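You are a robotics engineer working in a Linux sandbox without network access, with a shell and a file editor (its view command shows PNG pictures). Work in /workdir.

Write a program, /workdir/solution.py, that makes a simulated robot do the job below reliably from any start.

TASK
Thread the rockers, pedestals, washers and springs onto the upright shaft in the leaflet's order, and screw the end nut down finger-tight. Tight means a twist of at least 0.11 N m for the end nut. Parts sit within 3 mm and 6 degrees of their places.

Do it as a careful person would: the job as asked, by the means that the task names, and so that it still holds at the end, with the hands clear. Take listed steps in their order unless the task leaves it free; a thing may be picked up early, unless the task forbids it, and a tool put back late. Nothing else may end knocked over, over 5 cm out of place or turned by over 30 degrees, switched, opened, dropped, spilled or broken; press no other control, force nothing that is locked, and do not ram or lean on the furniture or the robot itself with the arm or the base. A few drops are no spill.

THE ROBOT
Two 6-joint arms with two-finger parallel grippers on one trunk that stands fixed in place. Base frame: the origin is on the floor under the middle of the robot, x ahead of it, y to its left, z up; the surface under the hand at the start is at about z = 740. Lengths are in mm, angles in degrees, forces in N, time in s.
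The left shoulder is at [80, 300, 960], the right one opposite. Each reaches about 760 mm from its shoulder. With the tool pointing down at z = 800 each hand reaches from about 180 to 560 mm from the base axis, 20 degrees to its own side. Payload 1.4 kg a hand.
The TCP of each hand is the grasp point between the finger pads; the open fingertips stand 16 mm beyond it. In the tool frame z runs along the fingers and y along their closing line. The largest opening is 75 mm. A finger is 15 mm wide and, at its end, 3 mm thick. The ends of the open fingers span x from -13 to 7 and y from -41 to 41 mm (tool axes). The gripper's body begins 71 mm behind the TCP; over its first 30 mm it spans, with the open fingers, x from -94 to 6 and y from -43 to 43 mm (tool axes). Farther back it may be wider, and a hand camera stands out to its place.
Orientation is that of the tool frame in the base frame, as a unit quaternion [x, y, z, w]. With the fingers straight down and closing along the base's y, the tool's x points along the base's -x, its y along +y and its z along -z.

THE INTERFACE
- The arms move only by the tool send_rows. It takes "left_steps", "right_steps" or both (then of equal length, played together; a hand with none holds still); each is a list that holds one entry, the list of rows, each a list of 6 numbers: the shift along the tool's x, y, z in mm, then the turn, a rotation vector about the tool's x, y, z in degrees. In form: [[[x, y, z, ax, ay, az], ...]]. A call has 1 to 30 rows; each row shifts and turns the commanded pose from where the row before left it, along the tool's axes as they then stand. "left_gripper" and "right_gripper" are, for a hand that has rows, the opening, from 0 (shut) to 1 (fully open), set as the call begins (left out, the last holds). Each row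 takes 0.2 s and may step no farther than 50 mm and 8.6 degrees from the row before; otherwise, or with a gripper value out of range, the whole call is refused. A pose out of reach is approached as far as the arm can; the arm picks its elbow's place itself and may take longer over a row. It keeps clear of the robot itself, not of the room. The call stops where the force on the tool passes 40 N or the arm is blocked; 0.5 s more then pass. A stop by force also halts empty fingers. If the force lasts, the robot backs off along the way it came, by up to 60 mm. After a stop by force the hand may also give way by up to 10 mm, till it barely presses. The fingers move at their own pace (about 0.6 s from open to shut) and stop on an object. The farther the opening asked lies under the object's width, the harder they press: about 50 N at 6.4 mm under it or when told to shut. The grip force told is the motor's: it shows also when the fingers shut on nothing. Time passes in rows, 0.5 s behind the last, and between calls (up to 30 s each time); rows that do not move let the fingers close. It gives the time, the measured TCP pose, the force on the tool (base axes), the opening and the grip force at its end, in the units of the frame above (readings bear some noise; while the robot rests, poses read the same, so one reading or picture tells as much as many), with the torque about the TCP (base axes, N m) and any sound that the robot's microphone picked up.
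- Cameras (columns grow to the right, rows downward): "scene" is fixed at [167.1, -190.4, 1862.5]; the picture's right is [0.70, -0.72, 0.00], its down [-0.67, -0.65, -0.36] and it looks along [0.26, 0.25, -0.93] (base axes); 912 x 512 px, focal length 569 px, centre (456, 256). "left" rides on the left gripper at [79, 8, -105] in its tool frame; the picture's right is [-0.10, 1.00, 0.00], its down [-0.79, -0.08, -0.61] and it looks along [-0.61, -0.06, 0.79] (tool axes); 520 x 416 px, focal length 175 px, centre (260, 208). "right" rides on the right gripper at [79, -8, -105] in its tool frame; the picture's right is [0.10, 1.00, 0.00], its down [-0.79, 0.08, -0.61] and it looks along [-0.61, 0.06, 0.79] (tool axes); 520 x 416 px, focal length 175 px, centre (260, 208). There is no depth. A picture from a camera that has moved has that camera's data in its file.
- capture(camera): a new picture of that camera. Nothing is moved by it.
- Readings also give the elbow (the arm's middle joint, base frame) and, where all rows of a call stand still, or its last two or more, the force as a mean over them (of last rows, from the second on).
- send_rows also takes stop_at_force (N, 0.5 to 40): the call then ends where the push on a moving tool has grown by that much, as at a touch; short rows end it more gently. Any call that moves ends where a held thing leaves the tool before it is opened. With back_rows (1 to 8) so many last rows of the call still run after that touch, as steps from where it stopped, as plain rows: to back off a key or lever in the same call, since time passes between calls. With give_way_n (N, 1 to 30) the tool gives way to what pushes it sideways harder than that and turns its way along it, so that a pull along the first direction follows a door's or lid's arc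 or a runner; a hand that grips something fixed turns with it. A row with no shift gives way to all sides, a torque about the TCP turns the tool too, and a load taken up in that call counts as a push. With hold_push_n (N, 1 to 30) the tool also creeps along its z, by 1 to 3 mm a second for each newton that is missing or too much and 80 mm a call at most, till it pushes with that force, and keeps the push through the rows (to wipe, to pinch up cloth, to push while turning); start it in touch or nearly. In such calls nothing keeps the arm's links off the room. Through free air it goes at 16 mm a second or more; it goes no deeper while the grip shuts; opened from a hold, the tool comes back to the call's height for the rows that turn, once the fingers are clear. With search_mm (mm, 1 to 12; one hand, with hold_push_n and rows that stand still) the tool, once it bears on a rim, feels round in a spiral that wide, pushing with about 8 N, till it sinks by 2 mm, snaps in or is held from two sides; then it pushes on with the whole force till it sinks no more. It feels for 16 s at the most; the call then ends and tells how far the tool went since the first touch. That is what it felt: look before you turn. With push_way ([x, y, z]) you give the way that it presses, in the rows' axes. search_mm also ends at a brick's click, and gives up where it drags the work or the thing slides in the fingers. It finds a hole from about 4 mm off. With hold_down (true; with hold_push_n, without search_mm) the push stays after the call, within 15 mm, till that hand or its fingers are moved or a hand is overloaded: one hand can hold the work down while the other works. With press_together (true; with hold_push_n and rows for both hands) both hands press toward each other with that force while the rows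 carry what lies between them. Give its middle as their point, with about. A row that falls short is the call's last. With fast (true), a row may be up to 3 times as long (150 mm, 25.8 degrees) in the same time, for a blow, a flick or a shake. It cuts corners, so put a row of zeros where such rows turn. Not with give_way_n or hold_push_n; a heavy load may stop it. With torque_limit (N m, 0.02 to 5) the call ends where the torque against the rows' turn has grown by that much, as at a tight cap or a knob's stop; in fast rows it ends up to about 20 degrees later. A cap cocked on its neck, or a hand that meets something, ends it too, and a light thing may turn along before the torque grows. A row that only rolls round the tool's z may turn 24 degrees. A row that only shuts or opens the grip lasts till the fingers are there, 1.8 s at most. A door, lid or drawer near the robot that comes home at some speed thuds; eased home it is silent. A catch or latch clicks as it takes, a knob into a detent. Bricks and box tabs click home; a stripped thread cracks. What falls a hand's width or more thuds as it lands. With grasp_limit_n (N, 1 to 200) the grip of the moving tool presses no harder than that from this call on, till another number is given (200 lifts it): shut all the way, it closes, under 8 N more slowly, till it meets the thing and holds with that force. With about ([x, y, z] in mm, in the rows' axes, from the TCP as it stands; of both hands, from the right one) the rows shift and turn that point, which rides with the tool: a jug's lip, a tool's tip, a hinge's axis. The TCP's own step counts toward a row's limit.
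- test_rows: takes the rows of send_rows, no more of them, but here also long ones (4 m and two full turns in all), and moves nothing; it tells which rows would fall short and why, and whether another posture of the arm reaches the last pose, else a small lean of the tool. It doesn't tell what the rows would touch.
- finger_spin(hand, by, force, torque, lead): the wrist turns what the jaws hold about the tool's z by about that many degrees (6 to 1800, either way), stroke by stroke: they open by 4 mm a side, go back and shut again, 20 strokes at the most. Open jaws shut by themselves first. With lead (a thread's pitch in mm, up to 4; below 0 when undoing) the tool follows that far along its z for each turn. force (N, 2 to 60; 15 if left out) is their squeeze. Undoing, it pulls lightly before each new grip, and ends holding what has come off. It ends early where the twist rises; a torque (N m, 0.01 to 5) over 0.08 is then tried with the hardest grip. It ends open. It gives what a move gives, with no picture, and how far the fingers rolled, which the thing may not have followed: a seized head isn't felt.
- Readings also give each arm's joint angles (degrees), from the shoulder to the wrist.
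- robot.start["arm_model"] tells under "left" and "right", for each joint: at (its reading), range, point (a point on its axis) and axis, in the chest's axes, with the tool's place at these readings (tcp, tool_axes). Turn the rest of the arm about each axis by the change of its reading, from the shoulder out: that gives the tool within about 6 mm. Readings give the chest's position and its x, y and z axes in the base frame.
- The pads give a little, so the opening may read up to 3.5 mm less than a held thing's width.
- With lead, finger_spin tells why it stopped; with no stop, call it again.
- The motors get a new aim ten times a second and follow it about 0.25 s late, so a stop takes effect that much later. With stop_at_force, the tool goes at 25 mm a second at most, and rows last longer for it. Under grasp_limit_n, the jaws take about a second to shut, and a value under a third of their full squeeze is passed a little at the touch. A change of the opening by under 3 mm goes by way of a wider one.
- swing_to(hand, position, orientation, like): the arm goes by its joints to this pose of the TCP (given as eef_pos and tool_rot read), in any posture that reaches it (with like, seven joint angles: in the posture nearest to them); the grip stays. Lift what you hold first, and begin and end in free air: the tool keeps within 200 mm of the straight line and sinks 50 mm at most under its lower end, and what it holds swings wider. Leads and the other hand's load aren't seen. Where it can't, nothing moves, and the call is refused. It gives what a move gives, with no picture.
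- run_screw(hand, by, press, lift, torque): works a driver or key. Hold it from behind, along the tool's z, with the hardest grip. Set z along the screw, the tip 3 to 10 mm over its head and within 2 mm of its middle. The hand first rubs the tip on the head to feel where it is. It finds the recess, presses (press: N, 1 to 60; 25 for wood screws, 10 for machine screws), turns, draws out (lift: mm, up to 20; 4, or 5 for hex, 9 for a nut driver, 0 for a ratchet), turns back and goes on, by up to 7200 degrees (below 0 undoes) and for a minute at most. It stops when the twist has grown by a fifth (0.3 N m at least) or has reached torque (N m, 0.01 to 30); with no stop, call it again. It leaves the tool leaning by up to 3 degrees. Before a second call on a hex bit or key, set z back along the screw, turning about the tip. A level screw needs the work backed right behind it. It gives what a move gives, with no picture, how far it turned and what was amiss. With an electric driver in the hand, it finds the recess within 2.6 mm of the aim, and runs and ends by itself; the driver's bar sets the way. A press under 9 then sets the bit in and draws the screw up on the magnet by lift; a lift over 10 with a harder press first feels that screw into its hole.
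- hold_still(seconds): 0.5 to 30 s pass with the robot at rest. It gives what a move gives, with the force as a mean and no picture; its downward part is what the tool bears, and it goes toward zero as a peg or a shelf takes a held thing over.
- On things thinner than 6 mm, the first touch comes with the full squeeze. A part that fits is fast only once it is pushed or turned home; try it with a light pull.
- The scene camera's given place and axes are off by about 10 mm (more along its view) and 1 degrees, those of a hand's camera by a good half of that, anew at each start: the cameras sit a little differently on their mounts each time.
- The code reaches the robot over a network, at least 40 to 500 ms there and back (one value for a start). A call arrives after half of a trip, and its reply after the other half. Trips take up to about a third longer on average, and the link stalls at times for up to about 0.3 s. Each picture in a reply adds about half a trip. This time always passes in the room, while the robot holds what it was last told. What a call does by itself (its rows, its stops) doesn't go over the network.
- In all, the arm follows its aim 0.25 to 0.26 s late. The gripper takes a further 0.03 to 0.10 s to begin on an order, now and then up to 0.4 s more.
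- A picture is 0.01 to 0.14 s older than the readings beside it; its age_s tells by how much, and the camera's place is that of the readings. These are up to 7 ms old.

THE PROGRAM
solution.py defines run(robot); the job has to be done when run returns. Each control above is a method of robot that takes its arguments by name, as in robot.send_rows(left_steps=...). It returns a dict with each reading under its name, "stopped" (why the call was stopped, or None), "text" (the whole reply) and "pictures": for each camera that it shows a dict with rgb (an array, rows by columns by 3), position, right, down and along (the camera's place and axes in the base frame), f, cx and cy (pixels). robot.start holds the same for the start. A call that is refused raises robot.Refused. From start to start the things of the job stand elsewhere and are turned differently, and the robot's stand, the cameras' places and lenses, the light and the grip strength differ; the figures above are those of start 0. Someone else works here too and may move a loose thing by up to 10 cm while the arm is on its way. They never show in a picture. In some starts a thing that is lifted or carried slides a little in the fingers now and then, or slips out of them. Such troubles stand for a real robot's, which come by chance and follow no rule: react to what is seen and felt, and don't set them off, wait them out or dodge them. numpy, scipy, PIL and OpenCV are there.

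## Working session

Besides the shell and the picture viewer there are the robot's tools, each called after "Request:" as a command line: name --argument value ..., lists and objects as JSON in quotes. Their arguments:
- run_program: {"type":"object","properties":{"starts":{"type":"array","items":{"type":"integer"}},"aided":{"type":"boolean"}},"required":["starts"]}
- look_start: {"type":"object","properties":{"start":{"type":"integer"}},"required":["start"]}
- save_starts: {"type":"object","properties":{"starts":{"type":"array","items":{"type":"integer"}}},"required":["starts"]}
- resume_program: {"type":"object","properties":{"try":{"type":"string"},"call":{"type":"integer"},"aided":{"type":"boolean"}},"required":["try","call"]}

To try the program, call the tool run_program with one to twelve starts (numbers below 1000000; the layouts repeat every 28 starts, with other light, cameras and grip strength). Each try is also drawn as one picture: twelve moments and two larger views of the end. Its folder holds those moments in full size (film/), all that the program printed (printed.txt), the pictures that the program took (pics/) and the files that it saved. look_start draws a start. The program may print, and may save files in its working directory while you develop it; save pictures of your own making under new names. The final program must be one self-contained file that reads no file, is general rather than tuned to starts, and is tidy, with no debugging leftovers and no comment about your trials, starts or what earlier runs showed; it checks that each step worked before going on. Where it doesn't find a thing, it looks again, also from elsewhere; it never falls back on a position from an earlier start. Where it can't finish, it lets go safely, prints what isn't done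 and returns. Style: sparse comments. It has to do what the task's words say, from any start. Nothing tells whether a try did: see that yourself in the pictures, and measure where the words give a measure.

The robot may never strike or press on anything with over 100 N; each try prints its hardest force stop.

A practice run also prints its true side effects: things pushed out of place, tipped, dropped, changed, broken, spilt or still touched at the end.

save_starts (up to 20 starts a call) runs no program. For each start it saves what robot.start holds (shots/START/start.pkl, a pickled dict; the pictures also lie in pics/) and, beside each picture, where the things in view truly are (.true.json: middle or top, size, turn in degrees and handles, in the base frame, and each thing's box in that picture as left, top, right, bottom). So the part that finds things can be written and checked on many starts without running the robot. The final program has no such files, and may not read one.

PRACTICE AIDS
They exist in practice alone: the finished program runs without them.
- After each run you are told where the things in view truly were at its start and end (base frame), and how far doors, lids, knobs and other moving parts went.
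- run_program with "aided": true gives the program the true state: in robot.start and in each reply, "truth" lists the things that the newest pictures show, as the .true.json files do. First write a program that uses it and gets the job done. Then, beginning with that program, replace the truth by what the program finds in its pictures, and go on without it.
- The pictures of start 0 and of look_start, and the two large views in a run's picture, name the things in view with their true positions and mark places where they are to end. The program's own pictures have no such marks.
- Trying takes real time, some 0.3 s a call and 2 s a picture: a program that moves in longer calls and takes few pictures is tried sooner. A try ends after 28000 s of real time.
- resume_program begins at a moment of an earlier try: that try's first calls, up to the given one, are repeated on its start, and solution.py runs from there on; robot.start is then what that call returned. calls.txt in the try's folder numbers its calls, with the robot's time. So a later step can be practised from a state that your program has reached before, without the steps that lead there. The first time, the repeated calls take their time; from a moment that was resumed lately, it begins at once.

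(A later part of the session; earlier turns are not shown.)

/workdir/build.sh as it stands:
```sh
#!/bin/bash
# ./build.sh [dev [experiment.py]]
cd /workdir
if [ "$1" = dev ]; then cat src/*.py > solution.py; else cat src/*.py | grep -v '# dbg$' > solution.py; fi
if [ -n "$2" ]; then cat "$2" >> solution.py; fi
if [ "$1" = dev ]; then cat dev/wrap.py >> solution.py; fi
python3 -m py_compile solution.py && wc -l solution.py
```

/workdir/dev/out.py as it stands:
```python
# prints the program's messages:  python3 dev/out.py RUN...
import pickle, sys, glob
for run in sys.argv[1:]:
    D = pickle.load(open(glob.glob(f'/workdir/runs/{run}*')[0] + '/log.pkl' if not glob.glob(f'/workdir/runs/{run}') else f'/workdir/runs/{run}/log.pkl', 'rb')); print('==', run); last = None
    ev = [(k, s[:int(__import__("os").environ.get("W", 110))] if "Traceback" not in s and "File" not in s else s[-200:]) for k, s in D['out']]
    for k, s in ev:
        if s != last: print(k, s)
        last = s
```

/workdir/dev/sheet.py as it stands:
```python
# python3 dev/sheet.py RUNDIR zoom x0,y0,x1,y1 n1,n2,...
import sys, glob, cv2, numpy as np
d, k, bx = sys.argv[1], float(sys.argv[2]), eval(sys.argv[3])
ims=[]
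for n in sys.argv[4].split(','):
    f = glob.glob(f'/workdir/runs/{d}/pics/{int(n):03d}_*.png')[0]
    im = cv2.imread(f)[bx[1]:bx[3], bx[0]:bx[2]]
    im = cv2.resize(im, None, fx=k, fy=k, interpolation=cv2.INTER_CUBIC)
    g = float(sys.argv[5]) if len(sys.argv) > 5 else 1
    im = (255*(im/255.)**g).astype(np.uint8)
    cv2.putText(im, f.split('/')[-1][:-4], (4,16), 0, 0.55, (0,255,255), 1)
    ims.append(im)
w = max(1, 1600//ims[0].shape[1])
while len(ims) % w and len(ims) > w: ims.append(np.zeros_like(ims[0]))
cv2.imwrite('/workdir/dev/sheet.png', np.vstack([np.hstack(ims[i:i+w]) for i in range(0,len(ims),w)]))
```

Request:
run_program --starts '[2031,2045,2050]' --aided true

```text
start 2031: the program ran to its end; ended at 1497 s after 967 calls; force stops 0; side effects: none; picture: runs/040_start2031/film.png
truly, at the start (base frame, mm): inlet rocker middle [497.0, 450.0, 749.0], turned 107.0 degrees; plain pedestal middle [600.0, -253.0, 751.0], turned -14.0 degrees; exhaust rocker middle [536.0, 238.0, 749.0], turned -164.0 degrees; thrust washer middle [445.0, -304.0, 757.0], turned -90.0 degrees; spacer spring middle [583.0, 80.0, 752.0], turned 177.0 degrees; thrust washer middle [445.0, -252.0, 757.0], turned -90.0 degrees; inlet rocker middle [524.0, 334.0, 749.0], turned 9.0 degrees; oil-feed pedestal middle [346.0, -27.0, 751.0], turned -56.0 degrees; exhaust rocker middle [580.0, -127.0, 749.0], turned 99.0 degrees; thrust washer middle [445.0, -200.0, 757.0], turned -90.0 degrees; spacer spring middle [503.0, -222.0, 752.0], turned 166.0 degrees; thrust washer middle [445.0, -148.0, 757.0], turned -90.0 degrees; inlet rocker middle [375.0, 228.0, 749.0], turned -88.0 degrees; plain pedestal middle [348.0, 70.0, 751.0], turned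 31.0 degrees; exhaust rocker middle [406.0, 359.0, 749.0], turned 164.0 degrees; thrust washer middle [445.0, -96.0, 757.0], turned -90.0 degrees
truly, at the end (base frame, mm): inlet rocker middle [472.0, 50.0, 872.0], turned -92.0 degrees; plain pedestal middle [462.0, 55.0, 805.0], turned -88.0 degrees; exhaust rocker middle [472.0, 50.0, 825.0], turned -90.0 degrees; thrust washer middle [470.0, 55.0, 1009.0], turned 45.0 degrees; thrust washer middle [470.0, 55.0, 948.0], turned 45.0 degrees; inlet rocker middle [472.0, 50.0, 785.0], turned -90.0 degrees; oil-feed pedestal middle [473.0, 55.0, 892.0], turned -90.0 degrees; exhaust rocker middle [472.0, 51.0, 912.0], turned -92.0 degrees; thrust washer middle [470.0, 55.0, 922.0], turned 45.0 degrees; spacer spring middle [470.0, 56.0, 935.0], turned -146.0 degrees; inlet rocker middle [472.0, 50.0, 958.0], turned -90.0 degrees; plain pedestal middle [463.0, 55.0, 978.0], turned -89.0 degrees; exhaust rocker middle [472.0, 50.0, 998.0], turned -90.0 degrees; end nut middle [470.0, 55.0, 1019.0], turned -142.0 degrees; press bed pin middle [277.0, -710.0, 689.0], turned -90.0 degrees; leaflet middle [717.0, 306.0, 873.0], turned -89.0 degrees
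calls 967 cpu 119 stack 17 troubles 4 ['The nut is down and holds against 0.50 N m.']

start 2045: the program ran to its end; ended at 1609 s after 910 calls; force stops 0; side effects: none; picture: runs/040_start2045/film.png
truly, at the start (base frame, mm): inlet rocker middle [313.0, 38.0, 749.0], turned -106.0 degrees; plain pedestal middle [625.0, -300.0, 751.0], turned 93.0 degrees; exhaust rocker middle [545.0, 50.0, 749.0], turned 92.0 degrees; thrust washer middle [445.0, -354.0, 757.0], turned -90.0 degrees; spacer spring middle [590.0, -156.0, 752.0], turned -126.0 degrees; thrust washer middle [445.0, -302.0, 757.0], turned -90.0 degrees; inlet rocker middle [357.0, 357.0, 749.0], turned -77.0 degrees; oil-feed pedestal middle [309.0, -309.0, 751.0], turned 119.0 degrees; exhaust rocker middle [425.0, 147.0, 749.0], turned 155.0 degrees; thrust washer middle [445.0, -250.0, 757.0], turned -90.0 degrees; spacer spring middle [296.0, -186.0, 752.0], turned -39.0 degrees; thrust washer middle [445.0, -198.0, 757.0], turned -90.0 degrees; inlet rocker middle [575.0, 173.0, 749.0], turned 75.0 degrees; plain pedestal middle [565.0, -80.0, 751.0], turned 18.0 degrees; exhaust rocker middle [443.0, 243.0, 749.0], turned -63.0 degrees; thrust washer middle [445.0, -146.0, 757.0], turned -90.0 degrees
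truly, at the end (base frame, mm): inlet rocker middle [472.0, 0.0, 872.0], turned -91.0 degrees; plain pedestal middle [462.0, 5.0, 978.0], turned -91.0 degrees; exhaust rocker middle [472.0, 1.0, 912.0], turned -90.0 degrees; spacer spring middle [470.0, 6.0, 935.0], turned -108.0 degrees; inlet rocker middle [472.0, 0.0, 785.0], turned -88.0 degrees; oil-feed pedestal middle [472.0, 5.0, 892.0], turned -90.0 degrees; exhaust rocker middle [472.0, 0.0, 998.0], turned -91.0 degrees; thrust washer middle [470.0, 5.0, 922.0], turned 50.0 degrees; thrust washer middle [470.0, 5.0, 1009.0], turned 36.0 degrees; inlet rocker middle [472.0, 0.0, 958.0], turned -91.0 degrees; plain pedestal middle [462.0, 5.0, 805.0], turned -90.0 degrees; exhaust rocker middle [472.0, 0.0, 825.0], turned -90.0 degrees; thrust washer middle [470.0, 5.0, 948.0], turned 25.0 degrees; end nut middle [470.0, 5.0, 1019.0], turned 20.0 degrees; bronze bush middle [163.0, -760.0, 848.0], slid to 0.0 (shut 0.0, open 24.0); idler pulley middle [163.0, -760.0, 820.0], turned -90.0 degrees
truly, parts that move: bronze bush slides from 0 (shut) to 24 (open) mm: 0 at the start, 0 to 0 on the way, 0 at the end
calls 910 cpu 97 stack 17 troubles 0 ['The nut is down and holds against 0.57 N m.']

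start 2050: the program ran to its end; ended at 1753 s after 967 calls; force stops 0; side effects: none; picture: runs/040_start2050/film.png
truly, at the start (base frame, mm): inlet rocker middle [385.0, 173.0, 749.0], turned 23.0 degrees; plain pedestal middle [416.0, -184.0, 751.0], turned -120.0 degrees; exhaust rocker middle [450.0, 445.0, 749.0], turned 70.0 degrees; thrust washer middle [495.0, -254.0, 757.0], turned -90.0 degrees; spacer spring middle [407.0, -265.0, 752.0], turned 56.0 degrees; thrust washer middle [495.0, -202.0, 757.0], turned -90.0 degrees; inlet rocker middle [618.0, 457.0, 749.0], turned 111.0 degrees; oil-feed pedestal middle [351.0, 44.0, 751.0], turned -97.0 degrees; exhaust rocker middle [344.0, 299.0, 749.0], turned 114.0 degrees; thrust washer middle [495.0, -150.0, 757.0], turned -90.0 degrees; spacer spring middle [344.0, 109.0, 752.0], turned 136.0 degrees; thrust washer middle [495.0, -98.0, 757.0], turned -90.0 degrees; inlet rocker middle [456.0, 312.0, 749.0], turned 100.0 degrees; plain pedestal middle [704.0, 149.0, 751.0], turned -104.0 degrees; exhaust rocker middle [591.0, 251.0, 749.0], turned -47.0 degrees; thrust washer middle [495.0, -46.0, 757.0], turned -90.0 degrees
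truly, at the end (base frame, mm): inlet rocker middle [522.0, 100.0, 785.0], turned -92.0 degrees; plain pedestal middle [513.0, 105.0, 805.0], turned -92.0 degrees; exhaust rocker middle [522.0, 100.0, 912.0], turned -89.0 degrees; thrust washer middle [520.0, 105.0, 922.0], turned 20.0 degrees; inlet rocker middle [522.0, 100.0, 958.0], turned -91.0 degrees; oil-feed pedestal middle [523.0, 105.0, 892.0], turned -90.0 degrees; exhaust rocker middle [522.0, 100.0, 998.0], turned -90.0 degrees; spacer spring middle [520.0, 106.0, 935.0], turned 31.0 degrees; thrust washer middle [520.0, 105.0, 1009.0], turned 5.0 degrees; inlet rocker middle [522.0, 100.0, 872.0], turned -90.0 degrees; plain pedestal middle [513.0, 105.0, 978.0], turned -91.0 degrees; exhaust rocker middle [522.0, 100.0, 825.0], turned -91.0 degrees; thrust washer middle [520.0, 105.0, 948.0], turned -10.0 degrees; end nut middle [520.0, 105.0, 1019.0], turned -75.0 degrees; bronze bush middle [213.0, -660.0, 848.0], slid to 0.0 (shut 0.0, open 24.0); idler pulley middle [213.0, -660.0, 820.0], turned -90.0 degrees
truly, parts that move: bronze bush slides from 0 (shut) to 24 (open) mm: 0 at the start, 0 to 0 on the way, 0 at the end
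calls 967 cpu 96 stack 17 troubles 1 ['The nut is down and holds against 0.43 N m.']
```

```bash
cd /workdir && ./build.sh && md5sum solution.py dev/solution_039.py && wc -l solution.py && ls
```

```text
2434 solution.py
96d3cdcdf4bbf6b2b9ebd1dd96c64e49  solution.py
96d3cdcdf4bbf6b2b9ebd1dd96c64e49  dev/solution_039.py
2434 solution.py
__pycache__
build.sh
dev
pics
runs
shots
solution.py
src
start0
```

```bash
cd /workdir && export OMP_NUM_THREADS=1 && W=130 python3 dev/out.py 040_start2031 | head -150
```

```text
== 040_start2031
47 missing []
47 direct inlet rocker [519.8 330.9 740. ] left 0 52.0 -2 2.5
50   mirror 1.52 1.00
50   hover s0.82 [-0.6  1.2 -0.5]
58   load [83.2 82.6 79.6]
58   seen s0.84 [0.  0.4]
62   low 1009.2
64   feel 0.8 2.5 z1009.0
66   feel 5.6 3.0 z1013.4
70   press 998.2 [ 2.  -1.2]
71   engage -3.3
76   seat 2.1
77   inlet rocker s0.80 b0.86 [-0.1 -1.4  0.9] [-0.1  0.1 -1.8] -0.3 was -0.1
81   inlet rocker s0.79 b0.81 [-0.3 -1.5  0.7] [0.  0.  0.2] 0.5 was -0.3
82 direct plain pedestal [ 600.5 -245.   740. ] right 90 52.0 -2 2.5
85   hover s0.81 [ 0.4 -0.2 -1.2]
92   load [94.7 94.7]
92   seen s0.76 [ 0.  -1.8]
95   low 1011.3
97   feel 6.4 2.4 z1013.9
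99   feel 4.5 4.9 z1013.3
103   press 990.2 [-0.6 -0.2]
104   engage -7.1
106   seat 1.1
110   plain pedestal s0.77 b0.85 [1.2 2.  0.8] [ 0.  -0.1  0.6] 1.8 was 0.0
111 restage exhaust rocker [541.2 241.1 740. ] left 180 15.0 -1 2.5
114   mirror 1.44 1.12
114   hover s0.78 [0.4 0.1 0.3]
121   load [75.1 76.8 73.7]
126 direct exhaust rocker [519.  240.7 740. ] left 0 52.0 -1 2.5
128   mirror 1.61 1.09
128   hover s0.85 [-0.9  0.5 -0.1]
132 Retrying, as the exhaust rocker has left the fingers
138   confirm rocker s0.81 [508.9 240.3 740.5]
138 direct exhaust rocker [508.9 240.3 740. ] left 10 44.0 -5 2.5
140   mirror 1.57 1.19
140   hover s0.85 [ 0.   0.3 -0.1]
147   load [82.6 85.8 89. ]
147   seen s0.82 [ 0. -0.]
150   low 1011.1
152   feel 4.7 4.2 z1013.4
154   feel 6.0 3.0 z1013.4
157   press 989.2 [-0.6 -0.3]
158   engage -9.2
164   seat 1.8
165   exhaust rocker s0.86 b0.77 [-0.  -1.2  0.6] [ 0.3  0.2 -1. ] -4.0 was -0.2
169   exhaust rocker s0.85 b0.77 [-0.3 -1.3  0.9] [ 0.2  0.2 -1.5] -0.6 was 0.1
173   exhaust rocker s0.89 b0.79 [-0.4 -1.1  1.1] [0.4 0.1 0.1] -0.8 was -0.6
174 direct washer [ 445.1 -146.8  756. ] left 0 52.0 -8 2.5
176   hover s0.93 [ 0.9 -4.2  2. ]
183   load [93.9 85. ]
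183   seen s0.86 [ 0.  -0.1]
186   low 1016.5
188   feel 8.3 0.7 z1016.6
190   feel 6.3 3.3 z1016.7
193   press 999.6 [ 0.6 -0.4]
198   seat 5.6
202   exhaust rocker s0.83 b0.78 [-1.3 -1.3  0.1] [ 0.2 -0.   0.2] -0.7 was -0.6
203   below False None
203 direct spring [582.2  81.  740. ] left -75 52.0 -1 2.5
205   hover s0.97 [-1.1 -0.1 -0.4]
213   load [90.5 90.6]
213   seen s0.86 [-0.   0.2]
216   low 1016.6
218   feel 3.0 7.1 z1016.2
220   feel 7.0 3.7 z1016.8
224   press 996.0 [-0.9 -0. ]
225   engage -1.9
230   seat 2.1
234   spring s0.78 b0.78 [-0.2  0.2  0.8] [0.3 0.1 0.3] 80.0 was 80.0
235 direct washer [444.7 -95.4 756. ] left 0 52.0 -8 2.5
237   hover s0.91 [ 0.9 -2.4  1.5]
244   load [91.8 91.9]
244   seen s0.87 [-0.  -0.1]
248   low 1015.2
250   feel 8.1 1.6 z1014.6
252   feel 6.6 3.6 z1016.7
255   press 996.6 [ 0.2 -0.2]
260   seat 5.2
264   below False None
264 direct inlet rocker [501. 446. 740.] left -10 52.0 -3 2.5
266   mirror 1.38 0.97
266   hover s0.73 [-0.9  1.   1.5]
274   load [82.6 84.8 81.2]
274   seen s0.86 [-0. -0.]
278   low 1009.4
280   feel 2.5 4.7 z1012.5
282   feel 6.1 2.8 z1012.4
286   press 991.4 [ 0.7 -0.2]
287   engage -8.6
292   seat 2.2
293   inlet rocker s0.77 b0.74 [ 0.3 -0.1 -0. ] [ 0.2 -0.1 -1.1] 5.8 was -0.2
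296   inlet rocker s0.82 b0.75 [-0.4 -0.4  0.6] [-0.  -0.  -1.2] -0.7 was -0.4
300   inlet rocker s0.77 b0.75 [ 0.1 -1.7  0.7] [-0.   0.2 -0. ] -2.0 was -0.7
301 direct oil pedestal [342.9 -27.7 740. ] left 90 48.0 -12 2.5
303   hover s0.84 [ 0.6 -1.   2.2]
313   load [87.6 83.3]
313   seen s0.74 [-0.   2.6]
317   low 1012.7
319   feel 10.7 -2.2 z1015.8
321   feel 5.0 3.2 z1012.1
323   feel 3.4 5.2 z1011.8
326   press 1008.3 [1.8 0.8]
327   press 1008.5 [0.7 0.3]
328   press 1004.8 [-1.2 -0.9]
329   engage -1.9
331   seat -0.4
335   oil pedestal s0.75 b0.72 [ 1.8 -0.7  0.9] [-0.   0.1  0.5] -0.7 was -0.2
336 restage exhaust rocker [411.6 360.4 740. ] left 180 0.0 -1 2.5
338   mirror 1.50 1.15
338   hover s0.83 [-0.5  1.3 -0.1]
346   load [79.8 82.4 83.3]
351 direct exhaust rocker [438.1 360.4 740. ] left 0 52.0 -1 2.5
353   mirror 1.59 1.06
353   hover s0.86 [-0.   0.3  0.6]
357 Retrying, as the exhaust rocker has left the fingers
363   confirm upturned rocker s0.80 [506.5 384.9 739.6]
363 restage exhaust rocker [ 581.8 -131.8  740. ] right -20 40.0 -6 2.5
366   mirror 1.51 1.16
366   hover s0.83 [-0.3  0.5 -0.3]
376   confirm rocker s0.82 [ 539.4 -182.9  740.3]
376 Retrying, as the fingers didn't close on the exhaust rocker
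376 direct exhaust rocker [ 539.4 -182.9  740. ] right 190 50.0 -10 2.5
378   mirror 1.51 1.05
378   hover s0.78 [ 0.4  0.7 -0.9]
385   load [83.7 85.1 85.1]
385   seen s0.77 [ 0. -1.]
389   low 1010.2
391   feel 3.8 2.1 z1009.2
393   feel 1.5 4.2 z1012.7
398   press 1010.2 [-0.4  1.8]
399   press 1009.7 [0.  2.2]
400   press 1009.6 [-0.3  1.6]
401   press 1009.3 [-0.5  1.1]
402   press 1009.1 [-0.5  0.8]
403   press 1008.8 [-0.3  0.6]
405   low 1008.0
407   feel -0.1 2.7 z1009.2
409   feel 3.0 -0.6 z1009.0
412   press 985.9 [-0.2  0.7]
413   engage -11.8
418   seat 2.6
419   exhaust rocker s0.76 b0.68 [0.1 0.4 1.6] [-0.  -0.  -1.6] -2.0 was -0.1
421   exhaust rocker s0.76 b0.68 [0.2 0.9 1.9] [ 0.1  0.1 -2.1] -0.7 was -0.6
425   exhaust rocker s0.79 b0.73 [-0.1  0.5  1.9] [ 0.   0.1 -0.1] -0.7 was -0.7
426 direct washer [ 444.9 -199.7  756. ] right -60 52.0 -8 2.5
428   hover s0.81 [ 0.2  0.9 -0.4]
435   load [92.5 91.1]
435   seen s0.78 [-0.  -0.6]
```

Request:
run_program --starts '[2018,2023,2028,2033,2038,2043]' --aided false

```text
start 2018: the program ran to its end; ended at 1741 s after 900 calls; force stops 0; side effects: none; picture: runs/041_start2018/film.png
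truly, at the start (base frame, mm): inlet rocker middle [539.0, 254.0, 749.0], turned -122.0 degrees; plain pedestal middle [292.0, -198.0, 751.0], turned 69.0 degrees; exhaust rocker middle [316.0, 162.0, 749.0], turned -105.0 degrees; thrust washer middle [445.0, -254.0, 757.0], turned -90.0 degrees; spacer spring middle [299.0, -294.0, 752.0], turned 77.0 degrees; thrust washer middle [445.0, -202.0, 757.0], turned -90.0 degrees; inlet rocker middle [556.0, 380.0, 749.0], turned -139.0 degrees; oil-feed pedestal middle [564.0, -113.0, 751.0], turned -44.0 degrees; exhaust rocker middle [388.0, 402.0, 749.0], turned -78.0 degrees; thrust washer middle [445.0, -150.0, 757.0], turned -90.0 degrees; spacer spring middle [316.0, -17.0, 752.0], turned -1.0 degrees; thrust washer middle [445.0, -98.0, 757.0], turned -90.0 degrees; inlet rocker middle [373.0, 521.0, 749.0], turned 124.0 degrees; plain pedestal middle [639.0, 15.0, 751.0], turned -122.0 degrees; exhaust rocker middle [433.0, 242.0, 749.0], turned -48.0 degrees; thrust washer middle [445.0, -46.0, 757.0], turned -90.0 degrees
truly, at the end (base frame, mm): inlet rocker middle [472.0, 100.0, 872.0], turned -90.0 degrees; plain pedestal middle [463.0, 105.0, 805.0], turned -91.0 degrees; exhaust rocker middle [472.0, 100.0, 912.0], turned -91.0 degrees; thrust washer middle [470.0, 105.0, 948.0], turned -95.0 degrees; spacer spring middle [471.0, 106.0, 935.0], turned -158.0 degrees; thrust washer middle [470.0, 105.0, 922.0], turned -110.0 degrees; inlet rocker middle [472.0, 101.0, 958.0], turned -92.0 degrees; oil-feed pedestal middle [473.0, 105.0, 892.0], turned -92.0 degrees; exhaust rocker middle [472.0, 101.0, 998.0], turned -90.0 degrees; inlet rocker middle [472.0, 100.0, 785.0], turned -91.0 degrees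; plain pedestal middle [463.0, 105.0, 978.0], turned -92.0 degrees; exhaust rocker middle [472.0, 100.0, 825.0], turned -90.0 degrees; thrust washer middle [470.0, 105.0, 1009.0], turned -79.0 degrees; end nut middle [470.0, 105.0, 1019.0], turned 125.0 degrees; bronze bush middle [163.0, -660.0, 848.0], slid to 0.0 (shut 0.0, open 24.0); idler pulley middle [163.0, -660.0, 820.0], turned -90.0 degrees
truly, parts that move: bronze bush slides from 0 (shut) to 24 (open) mm: 0 at the start, 0 to 0 on the way, 0 at the end
The nut is down and holds against 0.50 N m.
All parts are on the shaft.

start 2023: the program ran to its end; ended at 1645 s after 912 calls; force stops 0; side effects: none; picture: runs/041_start2023/film.png
truly, at the start (base frame, mm): inlet rocker middle [346.0, -64.0, 749.0], turned 131.0 degrees; plain pedestal middle [773.0, -188.0, 751.0], turned -35.0 degrees; exhaust rocker middle [352.0, 322.0, 749.0], turned 36.0 degrees; thrust washer middle [445.0, -304.0, 757.0], turned -90.0 degrees; spacer spring middle [382.0, 145.0, 752.0], turned 140.0 degrees; thrust washer middle [445.0, -252.0, 757.0], turned -90.0 degrees; inlet rocker middle [320.0, 224.0, 749.0], turned -118.0 degrees; oil-feed pedestal middle [500.0, -393.0, 751.0], turned -167.0 degrees; exhaust rocker middle [340.0, 454.0, 749.0], turned 42.0 degrees; thrust washer middle [445.0, -200.0, 757.0], turned -90.0 degrees; spacer spring middle [602.0, 109.0, 752.0], turned 106.0 degrees; thrust washer middle [445.0, -148.0, 757.0], turned -90.0 degrees; inlet rocker middle [296.0, 137.0, 749.0], turned 164.0 degrees; plain pedestal middle [567.0, -78.0, 751.0], turned -34.0 degrees; exhaust rocker middle [480.0, 199.0, 749.0], turned 25.0 degrees; thrust washer middle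 [445.0, -96.0, 757.0], turned -90.0 degrees
truly, at the end (base frame, mm): inlet rocker middle [472.0, 51.0, 872.0], turned -91.0 degrees; plain pedestal middle [462.0, 55.0, 978.0], turned -90.0 degrees; exhaust rocker middle [472.0, 50.0, 912.0], turned -89.0 degrees; thrust washer middle [470.0, 55.0, 1009.0], turned 50.0 degrees; spacer spring middle [471.0, 54.0, 848.0], turned 160.0 degrees; thrust washer middle [470.0, 55.0, 948.0], turned 48.0 degrees; inlet rocker middle [472.0, 50.0, 785.0], turned -90.0 degrees; oil-feed pedestal middle [472.0, 55.0, 892.0], turned -89.0 degrees; exhaust rocker middle [472.0, 50.0, 998.0], turned -91.0 degrees; thrust washer middle [470.0, 55.0, 922.0], turned 50.0 degrees; spacer spring middle [471.0, 55.0, 935.0], turned 108.0 degrees; thrust washer middle [470.0, 55.0, 835.0], turned -175.0 degrees; inlet rocker middle [472.0, 50.0, 958.0], turned -89.0 degrees; plain pedestal middle [462.0, 55.0, 805.0], turned -92.0 degrees; exhaust rocker middle [472.0, 50.0, 825.0], turned -91.0 degrees; thrust washer middle [470.0, 55.0, 861.0], turned 170.0 degrees
The nut is down and holds against 0.40 N m.
All parts are on the shaft.

start 2028: the program ran to its end; ended at 1358 s after 859 calls; force stops 0; side effects: none; picture: runs/041_start2028/film.png
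truly, at the start (base frame, mm): inlet rocker middle [374.0, -14.0, 749.0], turned -47.0 degrees; plain pedestal middle [440.0, -503.0, 751.0], turned 34.0 degrees; exhaust rocker middle [342.0, 249.0, 749.0], turned 58.0 degrees; thrust washer middle [445.0, -404.0, 757.0], turned -90.0 degrees; spacer spring middle [487.0, 76.0, 752.0], turned 52.0 degrees; thrust washer middle [445.0, -352.0, 757.0], turned -90.0 degrees; inlet rocker middle [461.0, 274.0, 749.0], turned -103.0 degrees; oil-feed pedestal middle [612.0, -130.0, 751.0], turned 80.0 degrees; exhaust rocker middle [343.0, -134.0, 749.0], turned -33.0 degrees; thrust washer middle [445.0, -300.0, 757.0], turned -90.0 degrees; spacer spring middle [404.0, 77.0, 752.0], turned -113.0 degrees; thrust washer middle [445.0, -248.0, 757.0], turned -90.0 degrees; inlet rocker middle [304.0, 103.0, 749.0], turned 29.0 degrees; plain pedestal middle [571.0, -242.0, 751.0], turned -24.0 degrees; exhaust rocker middle [562.0, 70.0, 749.0], turned -110.0 degrees; thrust washer middle [445.0, -196.0, 757.0], turned -90.0 degrees
truly, at the end (base frame, mm): inlet rocker middle [472.0, -50.0, 785.0], turned -90.0 degrees; plain pedestal middle [463.0, -45.0, 978.0], turned -90.0 degrees; exhaust rocker middle [472.0, -49.0, 998.0], turned -91.0 degrees; spacer spring middle [471.0, -45.0, 935.0], turned 77.0 degrees; thrust washer middle [470.0, -45.0, 922.0], turned -65.0 degrees; inlet rocker middle [472.0, -50.0, 872.0], turned -90.0 degrees; oil-feed pedestal middle [473.0, -45.0, 892.0], turned -91.0 degrees; exhaust rocker middle [472.0, -50.0, 825.0], turned -90.0 degrees; thrust washer middle [470.0, -45.0, 948.0], turned -65.0 degrees; inlet rocker middle [472.0, -49.0, 958.0], turned -89.0 degrees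; plain pedestal middle [462.0, -45.0, 805.0], turned -89.0 degrees; exhaust rocker middle [472.0, -50.0, 912.0], turned -91.0 degrees; thrust washer middle [470.0, -45.0, 1009.0], turned -65.0 degrees; end nut middle [470.0, -45.0, 1019.0], turned -39.0 degrees; flange nut middle [355.0, 791.0, 746.0], turned -90.0 degrees
truly, parts that move: bronze bush slides from 0 (shut) to 24 (open) mm: 0 at the start, 0 to 0 on the way, 0 at the end
The nut is down and holds against 0.31 N m.
All parts are on the shaft.

start 2033: the program ran to its end; ended at 1553 s after 976 calls; force stops 0; side effects: none; picture: runs/041_start2033/film.png
truly, at the start (base frame, mm): inlet rocker middle [367.0, 189.0, 749.0], turned 112.0 degrees; plain pedestal middle [588.0, -230.0, 751.0], turned -41.0 degrees; exhaust rocker middle [421.0, 359.0, 749.0], turned 2.0 degrees; thrust washer middle [494.0, -254.0, 757.0], turned -90.0 degrees; spacer spring middle [629.0, 119.0, 752.0], turned -14.0 degrees; thrust washer middle [495.0, -202.0, 757.0], turned -90.0 degrees; inlet rocker middle [564.0, 234.0, 749.0], turned -167.0 degrees; oil-feed pedestal middle [695.0, 7.0, 751.0], turned -107.0 degrees; exhaust rocker middle [404.0, 5.0, 749.0], turned -38.0 degrees; thrust washer middle [495.0, -150.0, 757.0], turned -90.0 degrees; spacer spring middle [405.0, 285.0, 752.0], turned -152.0 degrees; thrust washer middle [495.0, -98.0, 757.0], turned -90.0 degrees; inlet rocker middle [450.0, 177.0, 749.0], turned 72.0 degrees; plain pedestal middle [632.0, -78.0, 751.0], turned 90.0 degrees; exhaust rocker middle [427.0, 475.0, 749.0], turned -167.0 degrees; thrust washer middle [495.0, -46.0, 757.0], turned -100.0 degrees
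truly, at the end (base frame, mm): inlet rocker middle [522.0, 100.0, 872.0], turned -91.0 degrees; plain pedestal middle [512.0, 105.0, 805.0], turned -89.0 degrees; exhaust rocker middle [522.0, 100.0, 912.0], turned -89.0 degrees; spacer spring middle [520.0, 104.0, 935.0], turned -13.0 degrees; inlet rocker middle [522.0, 100.0, 958.0], turned -90.0 degrees; oil-feed pedestal middle [522.0, 105.0, 892.0], turned -92.0 degrees; exhaust rocker middle [522.0, 100.0, 825.0], turned -89.0 degrees; thrust washer middle [520.0, 105.0, 948.0], turned -89.0 degrees; thrust washer middle [520.0, 105.0, 922.0], turned -89.0 degrees; inlet rocker middle [522.0, 100.0, 785.0], turned -92.0 degrees; plain pedestal middle [512.0, 105.0, 978.0], turned -91.0 degrees; exhaust rocker middle [522.0, 100.0, 998.0], turned -90.0 degrees; thrust washer middle [520.0, 105.0, 1009.0], turned -101.0 degrees; end nut middle [520.0, 105.0, 1019.0], turned 105.0 degrees; bronze bush middle [213.0, -660.0, 848.0], slid to 0.0 (shut 0.0, open 24.0); idler pulley middle [213.0, -660.0, 820.0], turned -90.0 degrees
truly, parts that move: bronze bush slides from 0 (shut) to 24 (open) mm: 0 at the start, 0 to 0 on the way, 0 at the end
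Retrying, as the left arm stopped: stopped in row 2 (left hand): the held thing left the tool; the commanded pose is now the measured
The nut is down and holds against 0.50 N m.
All parts are on the shaft.

start 2038: the program ran to its end; ended at 1457 s after 928 calls; force stops 0; side effects: none; picture: runs/041_start2038/film.png
truly, at the start (base frame, mm): inlet rocker middle [607.0, 149.0, 749.0], turned -104.0 degrees; plain pedestal middle [649.0, -313.0, 751.0], turned -93.0 degrees; exhaust rocker middle [390.0, 445.0, 749.0], turned 147.0 degrees; thrust washer middle [445.0, -304.0, 757.0], turned -90.0 degrees; spacer spring middle [710.0, -156.0, 752.0], turned -109.0 degrees; thrust washer middle [445.0, -252.0, 757.0], turned -90.0 degrees; inlet rocker middle [358.0, 330.0, 749.0], turned -173.0 degrees; oil-feed pedestal middle [672.0, -42.0, 751.0], turned -143.0 degrees; exhaust rocker middle [491.0, 315.0, 749.0], turned -176.0 degrees; thrust washer middle [445.0, -200.0, 757.0], turned -90.0 degrees; thrust washer middle [445.0, -148.0, 757.0], turned -90.0 degrees; inlet rocker middle [349.0, -105.0, 749.0], turned 82.0 degrees; plain pedestal middle [313.0, 93.0, 751.0], turned -142.0 degrees; exhaust rocker middle [411.0, 212.0, 749.0], turned -72.0 degrees; thrust washer middle [445.0, -96.0, 757.0], turned -90.0 degrees; end nut middle [504.0, -118.0, 747.0], turned 130.0 degrees
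truly, at the end (base frame, mm): inlet rocker middle [472.0, 50.0, 785.0], turned -90.0 degrees; plain pedestal middle [462.0, 55.0, 805.0], turned -90.0 degrees; exhaust rocker middle [472.0, 50.0, 998.0], turned -90.0 degrees; spacer spring middle [470.0, 56.0, 935.0], turned -16.0 degrees; thrust washer middle [470.0, 55.0, 948.0], turned 50.0 degrees; inlet rocker middle [472.0, 51.0, 958.0], turned -90.0 degrees; oil-feed pedestal middle [472.0, 55.0, 892.0], turned -90.0 degrees; exhaust rocker middle [472.0, 50.0, 912.0], turned -90.0 degrees; thrust washer middle [470.0, 55.0, 922.0], turned 50.0 degrees; thrust washer middle [470.0, 55.0, 1009.0], turned 35.0 degrees; inlet rocker middle [472.0, 50.0, 872.0], turned -91.0 degrees; plain pedestal middle [463.0, 55.0, 978.0], turned -89.0 degrees; exhaust rocker middle [472.0, 50.0, 825.0], turned -90.0 degrees; end nut middle [470.0, 55.0, 1019.0], turned -171.0 degrees; bronze bush middle [163.0, -710.0, 848.0], slid to 0.0 (shut 0.0, open 24.0); idler pulley middle [163.0, -710.0, 820.0], turned -90.0 degrees
truly, parts that move: bronze bush slides from 0 (shut) to 24 (open) mm: 0 at the start, 0 to 0 on the way, 0 at the end
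The nut is down and holds against 0.51 N m.
All parts are on the shaft.

start 2043: the program ran to its end; ended at 1457 s after 953 calls; force stops 0; side effects: none; picture: runs/041_start2043/film.png
truly, at the start (base frame, mm): inlet rocker middle [574.0, 149.0, 749.0], turned -6.0 degrees; plain pedestal middle [678.0, -34.0, 751.0], turned 95.0 degrees; exhaust rocker middle [438.0, 156.0, 749.0], turned -11.0 degrees; thrust washer middle [545.0, -354.0, 757.0], turned -90.0 degrees; spacer spring middle [725.0, -396.0, 752.0], turned 111.0 degrees; thrust washer middle [545.0, -302.0, 757.0], turned -90.0 degrees; inlet rocker middle [444.0, 50.0, 749.0], turned -115.0 degrees; oil-feed pedestal middle [694.0, -156.0, 751.0], turned 122.0 degrees; exhaust rocker middle [349.0, 23.0, 749.0], turned 122.0 degrees; thrust washer middle [545.0, -250.0, 757.0], turned -90.0 degrees; spacer spring middle [442.0, -33.0, 752.0], turned -147.0 degrees; thrust washer middle [545.0, -198.0, 757.0], turned -90.0 degrees; inlet rocker middle [510.0, 320.0, 749.0], turned 16.0 degrees; plain pedestal middle [468.0, -114.0, 751.0], turned -57.0 degrees; exhaust rocker middle [433.0, 412.0, 749.0], turned -127.0 degrees; thrust washer middle [545.0, -146.0, 757.0], turned -90.0 degrees
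truly, at the end (base frame, mm): inlet rocker middle [572.0, 0.0, 872.0], turned -91.0 degrees; plain pedestal middle [563.0, 5.0, 978.0], turned -90.0 degrees; exhaust rocker middle [572.0, 0.0, 825.0], turned -91.0 degrees; thrust washer middle [570.0, 5.0, 948.0], turned 20.0 degrees; spacer spring middle [569.0, 5.0, 935.0], turned 144.0 degrees; thrust washer middle [570.0, 5.0, 922.0], turned 20.0 degrees; inlet rocker middle [572.0, 1.0, 958.0], turned -88.0 degrees; oil-feed pedestal middle [572.0, 5.0, 892.0], turned -90.0 degrees; exhaust rocker middle [572.0, 0.0, 998.0], turned -91.0 degrees; inlet rocker middle [572.0, 0.0, 785.0], turned -90.0 degrees; plain pedestal middle [562.0, 5.0, 805.0], turned -88.0 degrees; exhaust rocker middle [572.0, 1.0, 912.0], turned -91.0 degrees; thrust washer middle [570.0, 5.0, 1009.0], turned -5.0 degrees; end nut middle [570.0, 5.0, 1019.0], turned -150.0 degrees; bronze bush middle [263.0, -760.0, 848.0], slid to 0.0 (shut 0.0, open 24.0); idler pulley middle [263.0, -760.0, 820.0], turned -90.0 degrees
truly, parts that move: bronze bush slides from 0 (shut) to 24 (open) mm: 0 at the start, 0 to 0 on the way, 0 at the end
The nut is down and holds against 0.51 N m.
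All parts are on the shaft.
```

```bash
cd /workdir && md5sum solution.py dev/solution_039.py && for s in 2018 2023 2028 2033 2038 2043; do echo "== $s"; cat runs/041_start$s/printed.txt | tail -8; ls runs/041_start$s/pics | grep png | tail -4; done
```

```text
96d3cdcdf4bbf6b2b9ebd1dd96c64e49  solution.py
96d3cdcdf4bbf6b2b9ebd1dd96c64e49  dev/solution_039.py
== 2018
The nut is down and holds against 0.50 N m.
All parts are on the shaft.
857_right.png
896_right.png
934_right.png
960_right.png
== 2023
The nut is down and holds against 0.40 N m.
All parts are on the shaft.
855_right.png
895_right.png
939_right.png
972_right.png
== 2028
The nut is down and holds against 0.31 N m.
All parts are on the shaft.
806_right.png
850_right.png
887_right.png
915_right.png
== 2033
Retrying, as the left arm stopped: stopped in row 2 (left hand): the held thing left the tool; the commanded pose is now the measured
The nut is down and holds against 0.50 N m.
All parts are on the shaft.
873_left.png
908_left.png
950_left.png
991_left.png
== 2038
The nut is down and holds against 0.51 N m.
All parts are on the shaft.
874_right.png
901_right.png
938_right.png
983_right.png
== 2043
The nut is down and holds against 0.51 N m.
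All parts are on the shaft.
847_right.png
884_right.png
924_right.png
975_right.png
```

View /workdir/runs/041_start2023/film.png

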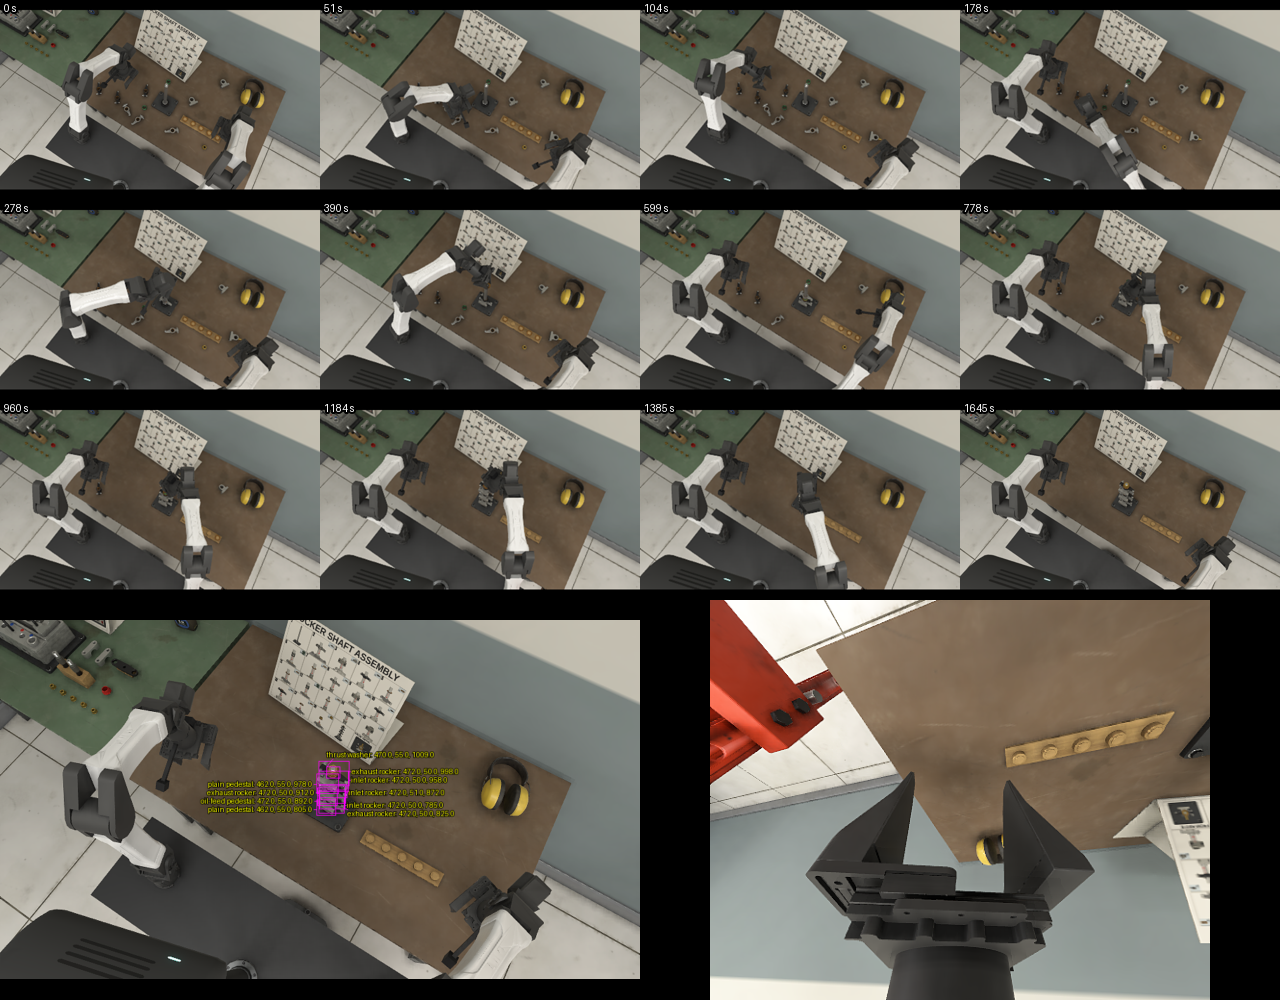

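```bash
cd /workdir && export OMP_NUM_THREADS=1 && ls runs/041_start2023/pics | grep png | tail -12; python3 dev/sheet.py runs/041_start2023 3 130,130,390,330 895,939,972 2>&1 | tail -3; ls -la dev/sheet.png; tail -25 runs/041_start2023/calls.txt | cut -c1-200
```

```text
673_right.png
676_right.png
683_right.png
689_right.png
736_right.png
763_right.png
790_right.png
818_right.png
855_right.png
895_right.png
939_right.png
972_right.png
    f = glob.glob(f'/workdir/runs/{d}/pics/{int(n):03d}_*.png')[0]
        ~~~~~~~~~~~~~~~~~~~~~~~~~~~~~~~~~~~~~~~~~~~~~~~~~~~~~~~^^^
IndexError: list index out of range
-rw-r--r-- 1 agent agent 3393136 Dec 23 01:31 dev/sheet.png
888 1608.4 s send_rows
889 1609.7 s send_rows
890 1611.0 s send_rows
891 1612.3 s send_rows
892 1614.8 s send_rows
893 1616.0 s send_rows
894 1617.1 s send_rows
895 1618.3 s send_rows
896 1620.4 s send_rows
897 1621.7 s send_rows
898 1623.0 s send_rows
899 1624.2 s send_rows
900 1625.4 s send_rows
901 1626.4 s send_rows
902 1627.6 s send_rows
903 1629.5 s send_rows
904 1630.6 s send_rows
905 1631.7 s send_rows
906 1633.3 s send_rows
907 1634.9 s send_rows
908 1636.2 s send_rows
909 1636.5 s capture
910 1638.0 s send_rows
911 1640.5 s send_rows
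912 1644.6 s send_rows
```

```bash
cd /workdir && cat dev/sheet.py | head -40; ls runs/041_start2023; ls runs/041_start2023/film
```

```text
# python3 dev/sheet.py RUNDIR zoom x0,y0,x1,y1 n1,n2,...
import sys, glob, cv2, numpy as np
d, k, bx = sys.argv[1], float(sys.argv[2]), eval(sys.argv[3])
ims=[]
for n in sys.argv[4].split(','):
    f = glob.glob(f'/workdir/runs/{d}/pics/{int(n):03d}_*.png')[0]
    im = cv2.imread(f)[bx[1]:bx[3], bx[0]:bx[2]]
    im = cv2.resize(im, None, fx=k, fy=k, interpolation=cv2.INTER_CUBIC)
    g = float(sys.argv[5]) if len(sys.argv) > 5 else 1
    im = (255*(im/255.)**g).astype(np.uint8)
    cv2.putText(im, f.split('/')[-1][:-4], (4,16), 0, 0.55, (0,255,255), 1)
    ims.append(im)
w = max(1, 1600//ims[0].shape[1])
while len(ims) % w and len(ims) > w: ims.append(np.zeros_like(ims[0]))
cv2.imwrite('/workdir/dev/sheet.png', np.vstack([np.hstack(ims[i:i+w]) for i in range(0,len(ims),w)]))
calls.txt
film
film.png
pics
printed.txt
solution.py
00_0s.png
01_51s.png
02_104s.png
03_178s.png
04_278s.png
05_390s.png
06_599s.png
07_778s.png
08_960s.png
09_1184s.png
10_1385s.png
11_1645s.png
```

```bash
cd /workdir && export OMP_NUM_THREADS=1 && python3 dev/sheet.py 041_start2023 3 130,130,390,330 855,895,939,972 && ls -la dev/sheet.png
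```

```text
-rw-r--r-- 1 agent agent 1781759 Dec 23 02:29 dev/sheet.png
```

View /workdir/dev/sheet.png

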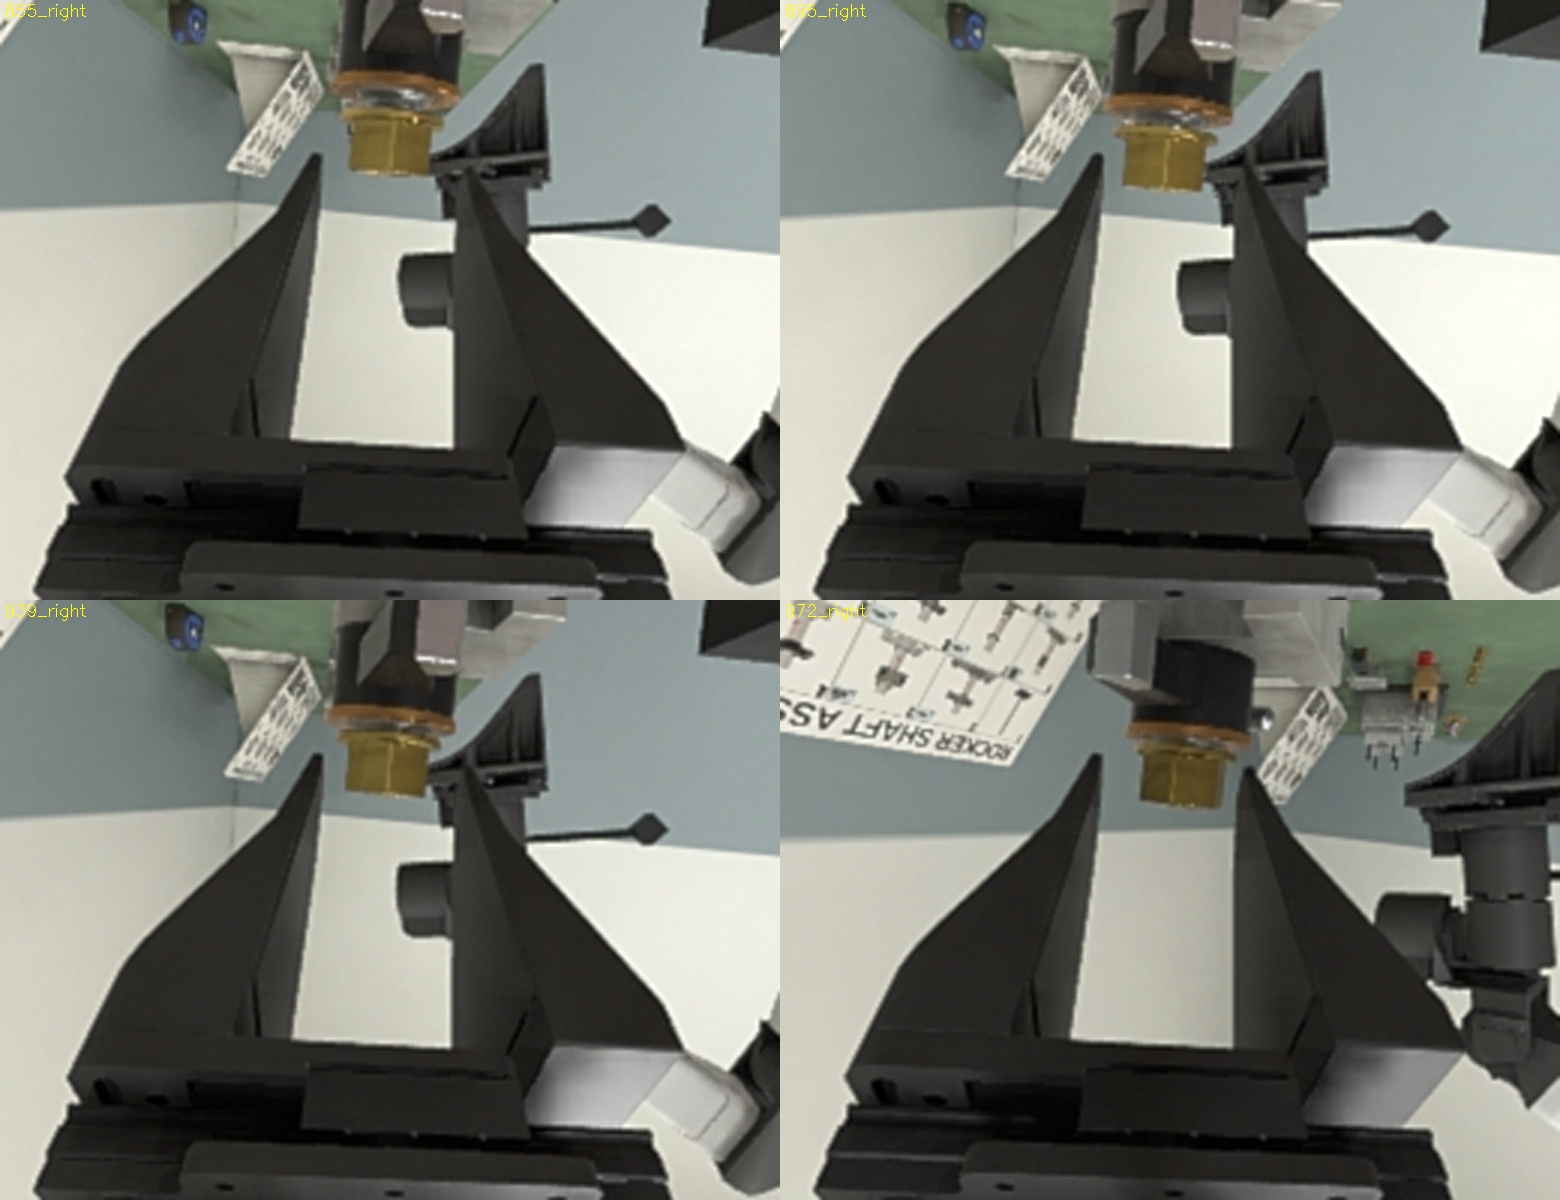

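```bash
cd /workdir && python3 - <<'E'
import cv2, numpy as np
fs=['041_start2023/pics/972_right.png','041_start2038/pics/983_right.png','041_start2018/pics/960_right.png','041_start2043/pics/975_right.png','041_start2028/pics/915_right.png','041_start2033/pics/991_left.png']
ims=[]
for f in fs:
    im=cv2.imread('runs/'+f)[135:215,220:305]
    im=cv2.resize(im,None,fx=6,fy=6,interpolation=cv2.INTER_CUBIC)
    cv2.putText(im,f[9:13],(4,18),0,0.7,(0,255,255),2)
    ims.append(im)
cv2.imwrite('dev/nuts041.png',np.vstack([np.hstack(ims[:3]),np.hstack(ims[3:])]))
E
```

```text
(no output)
```

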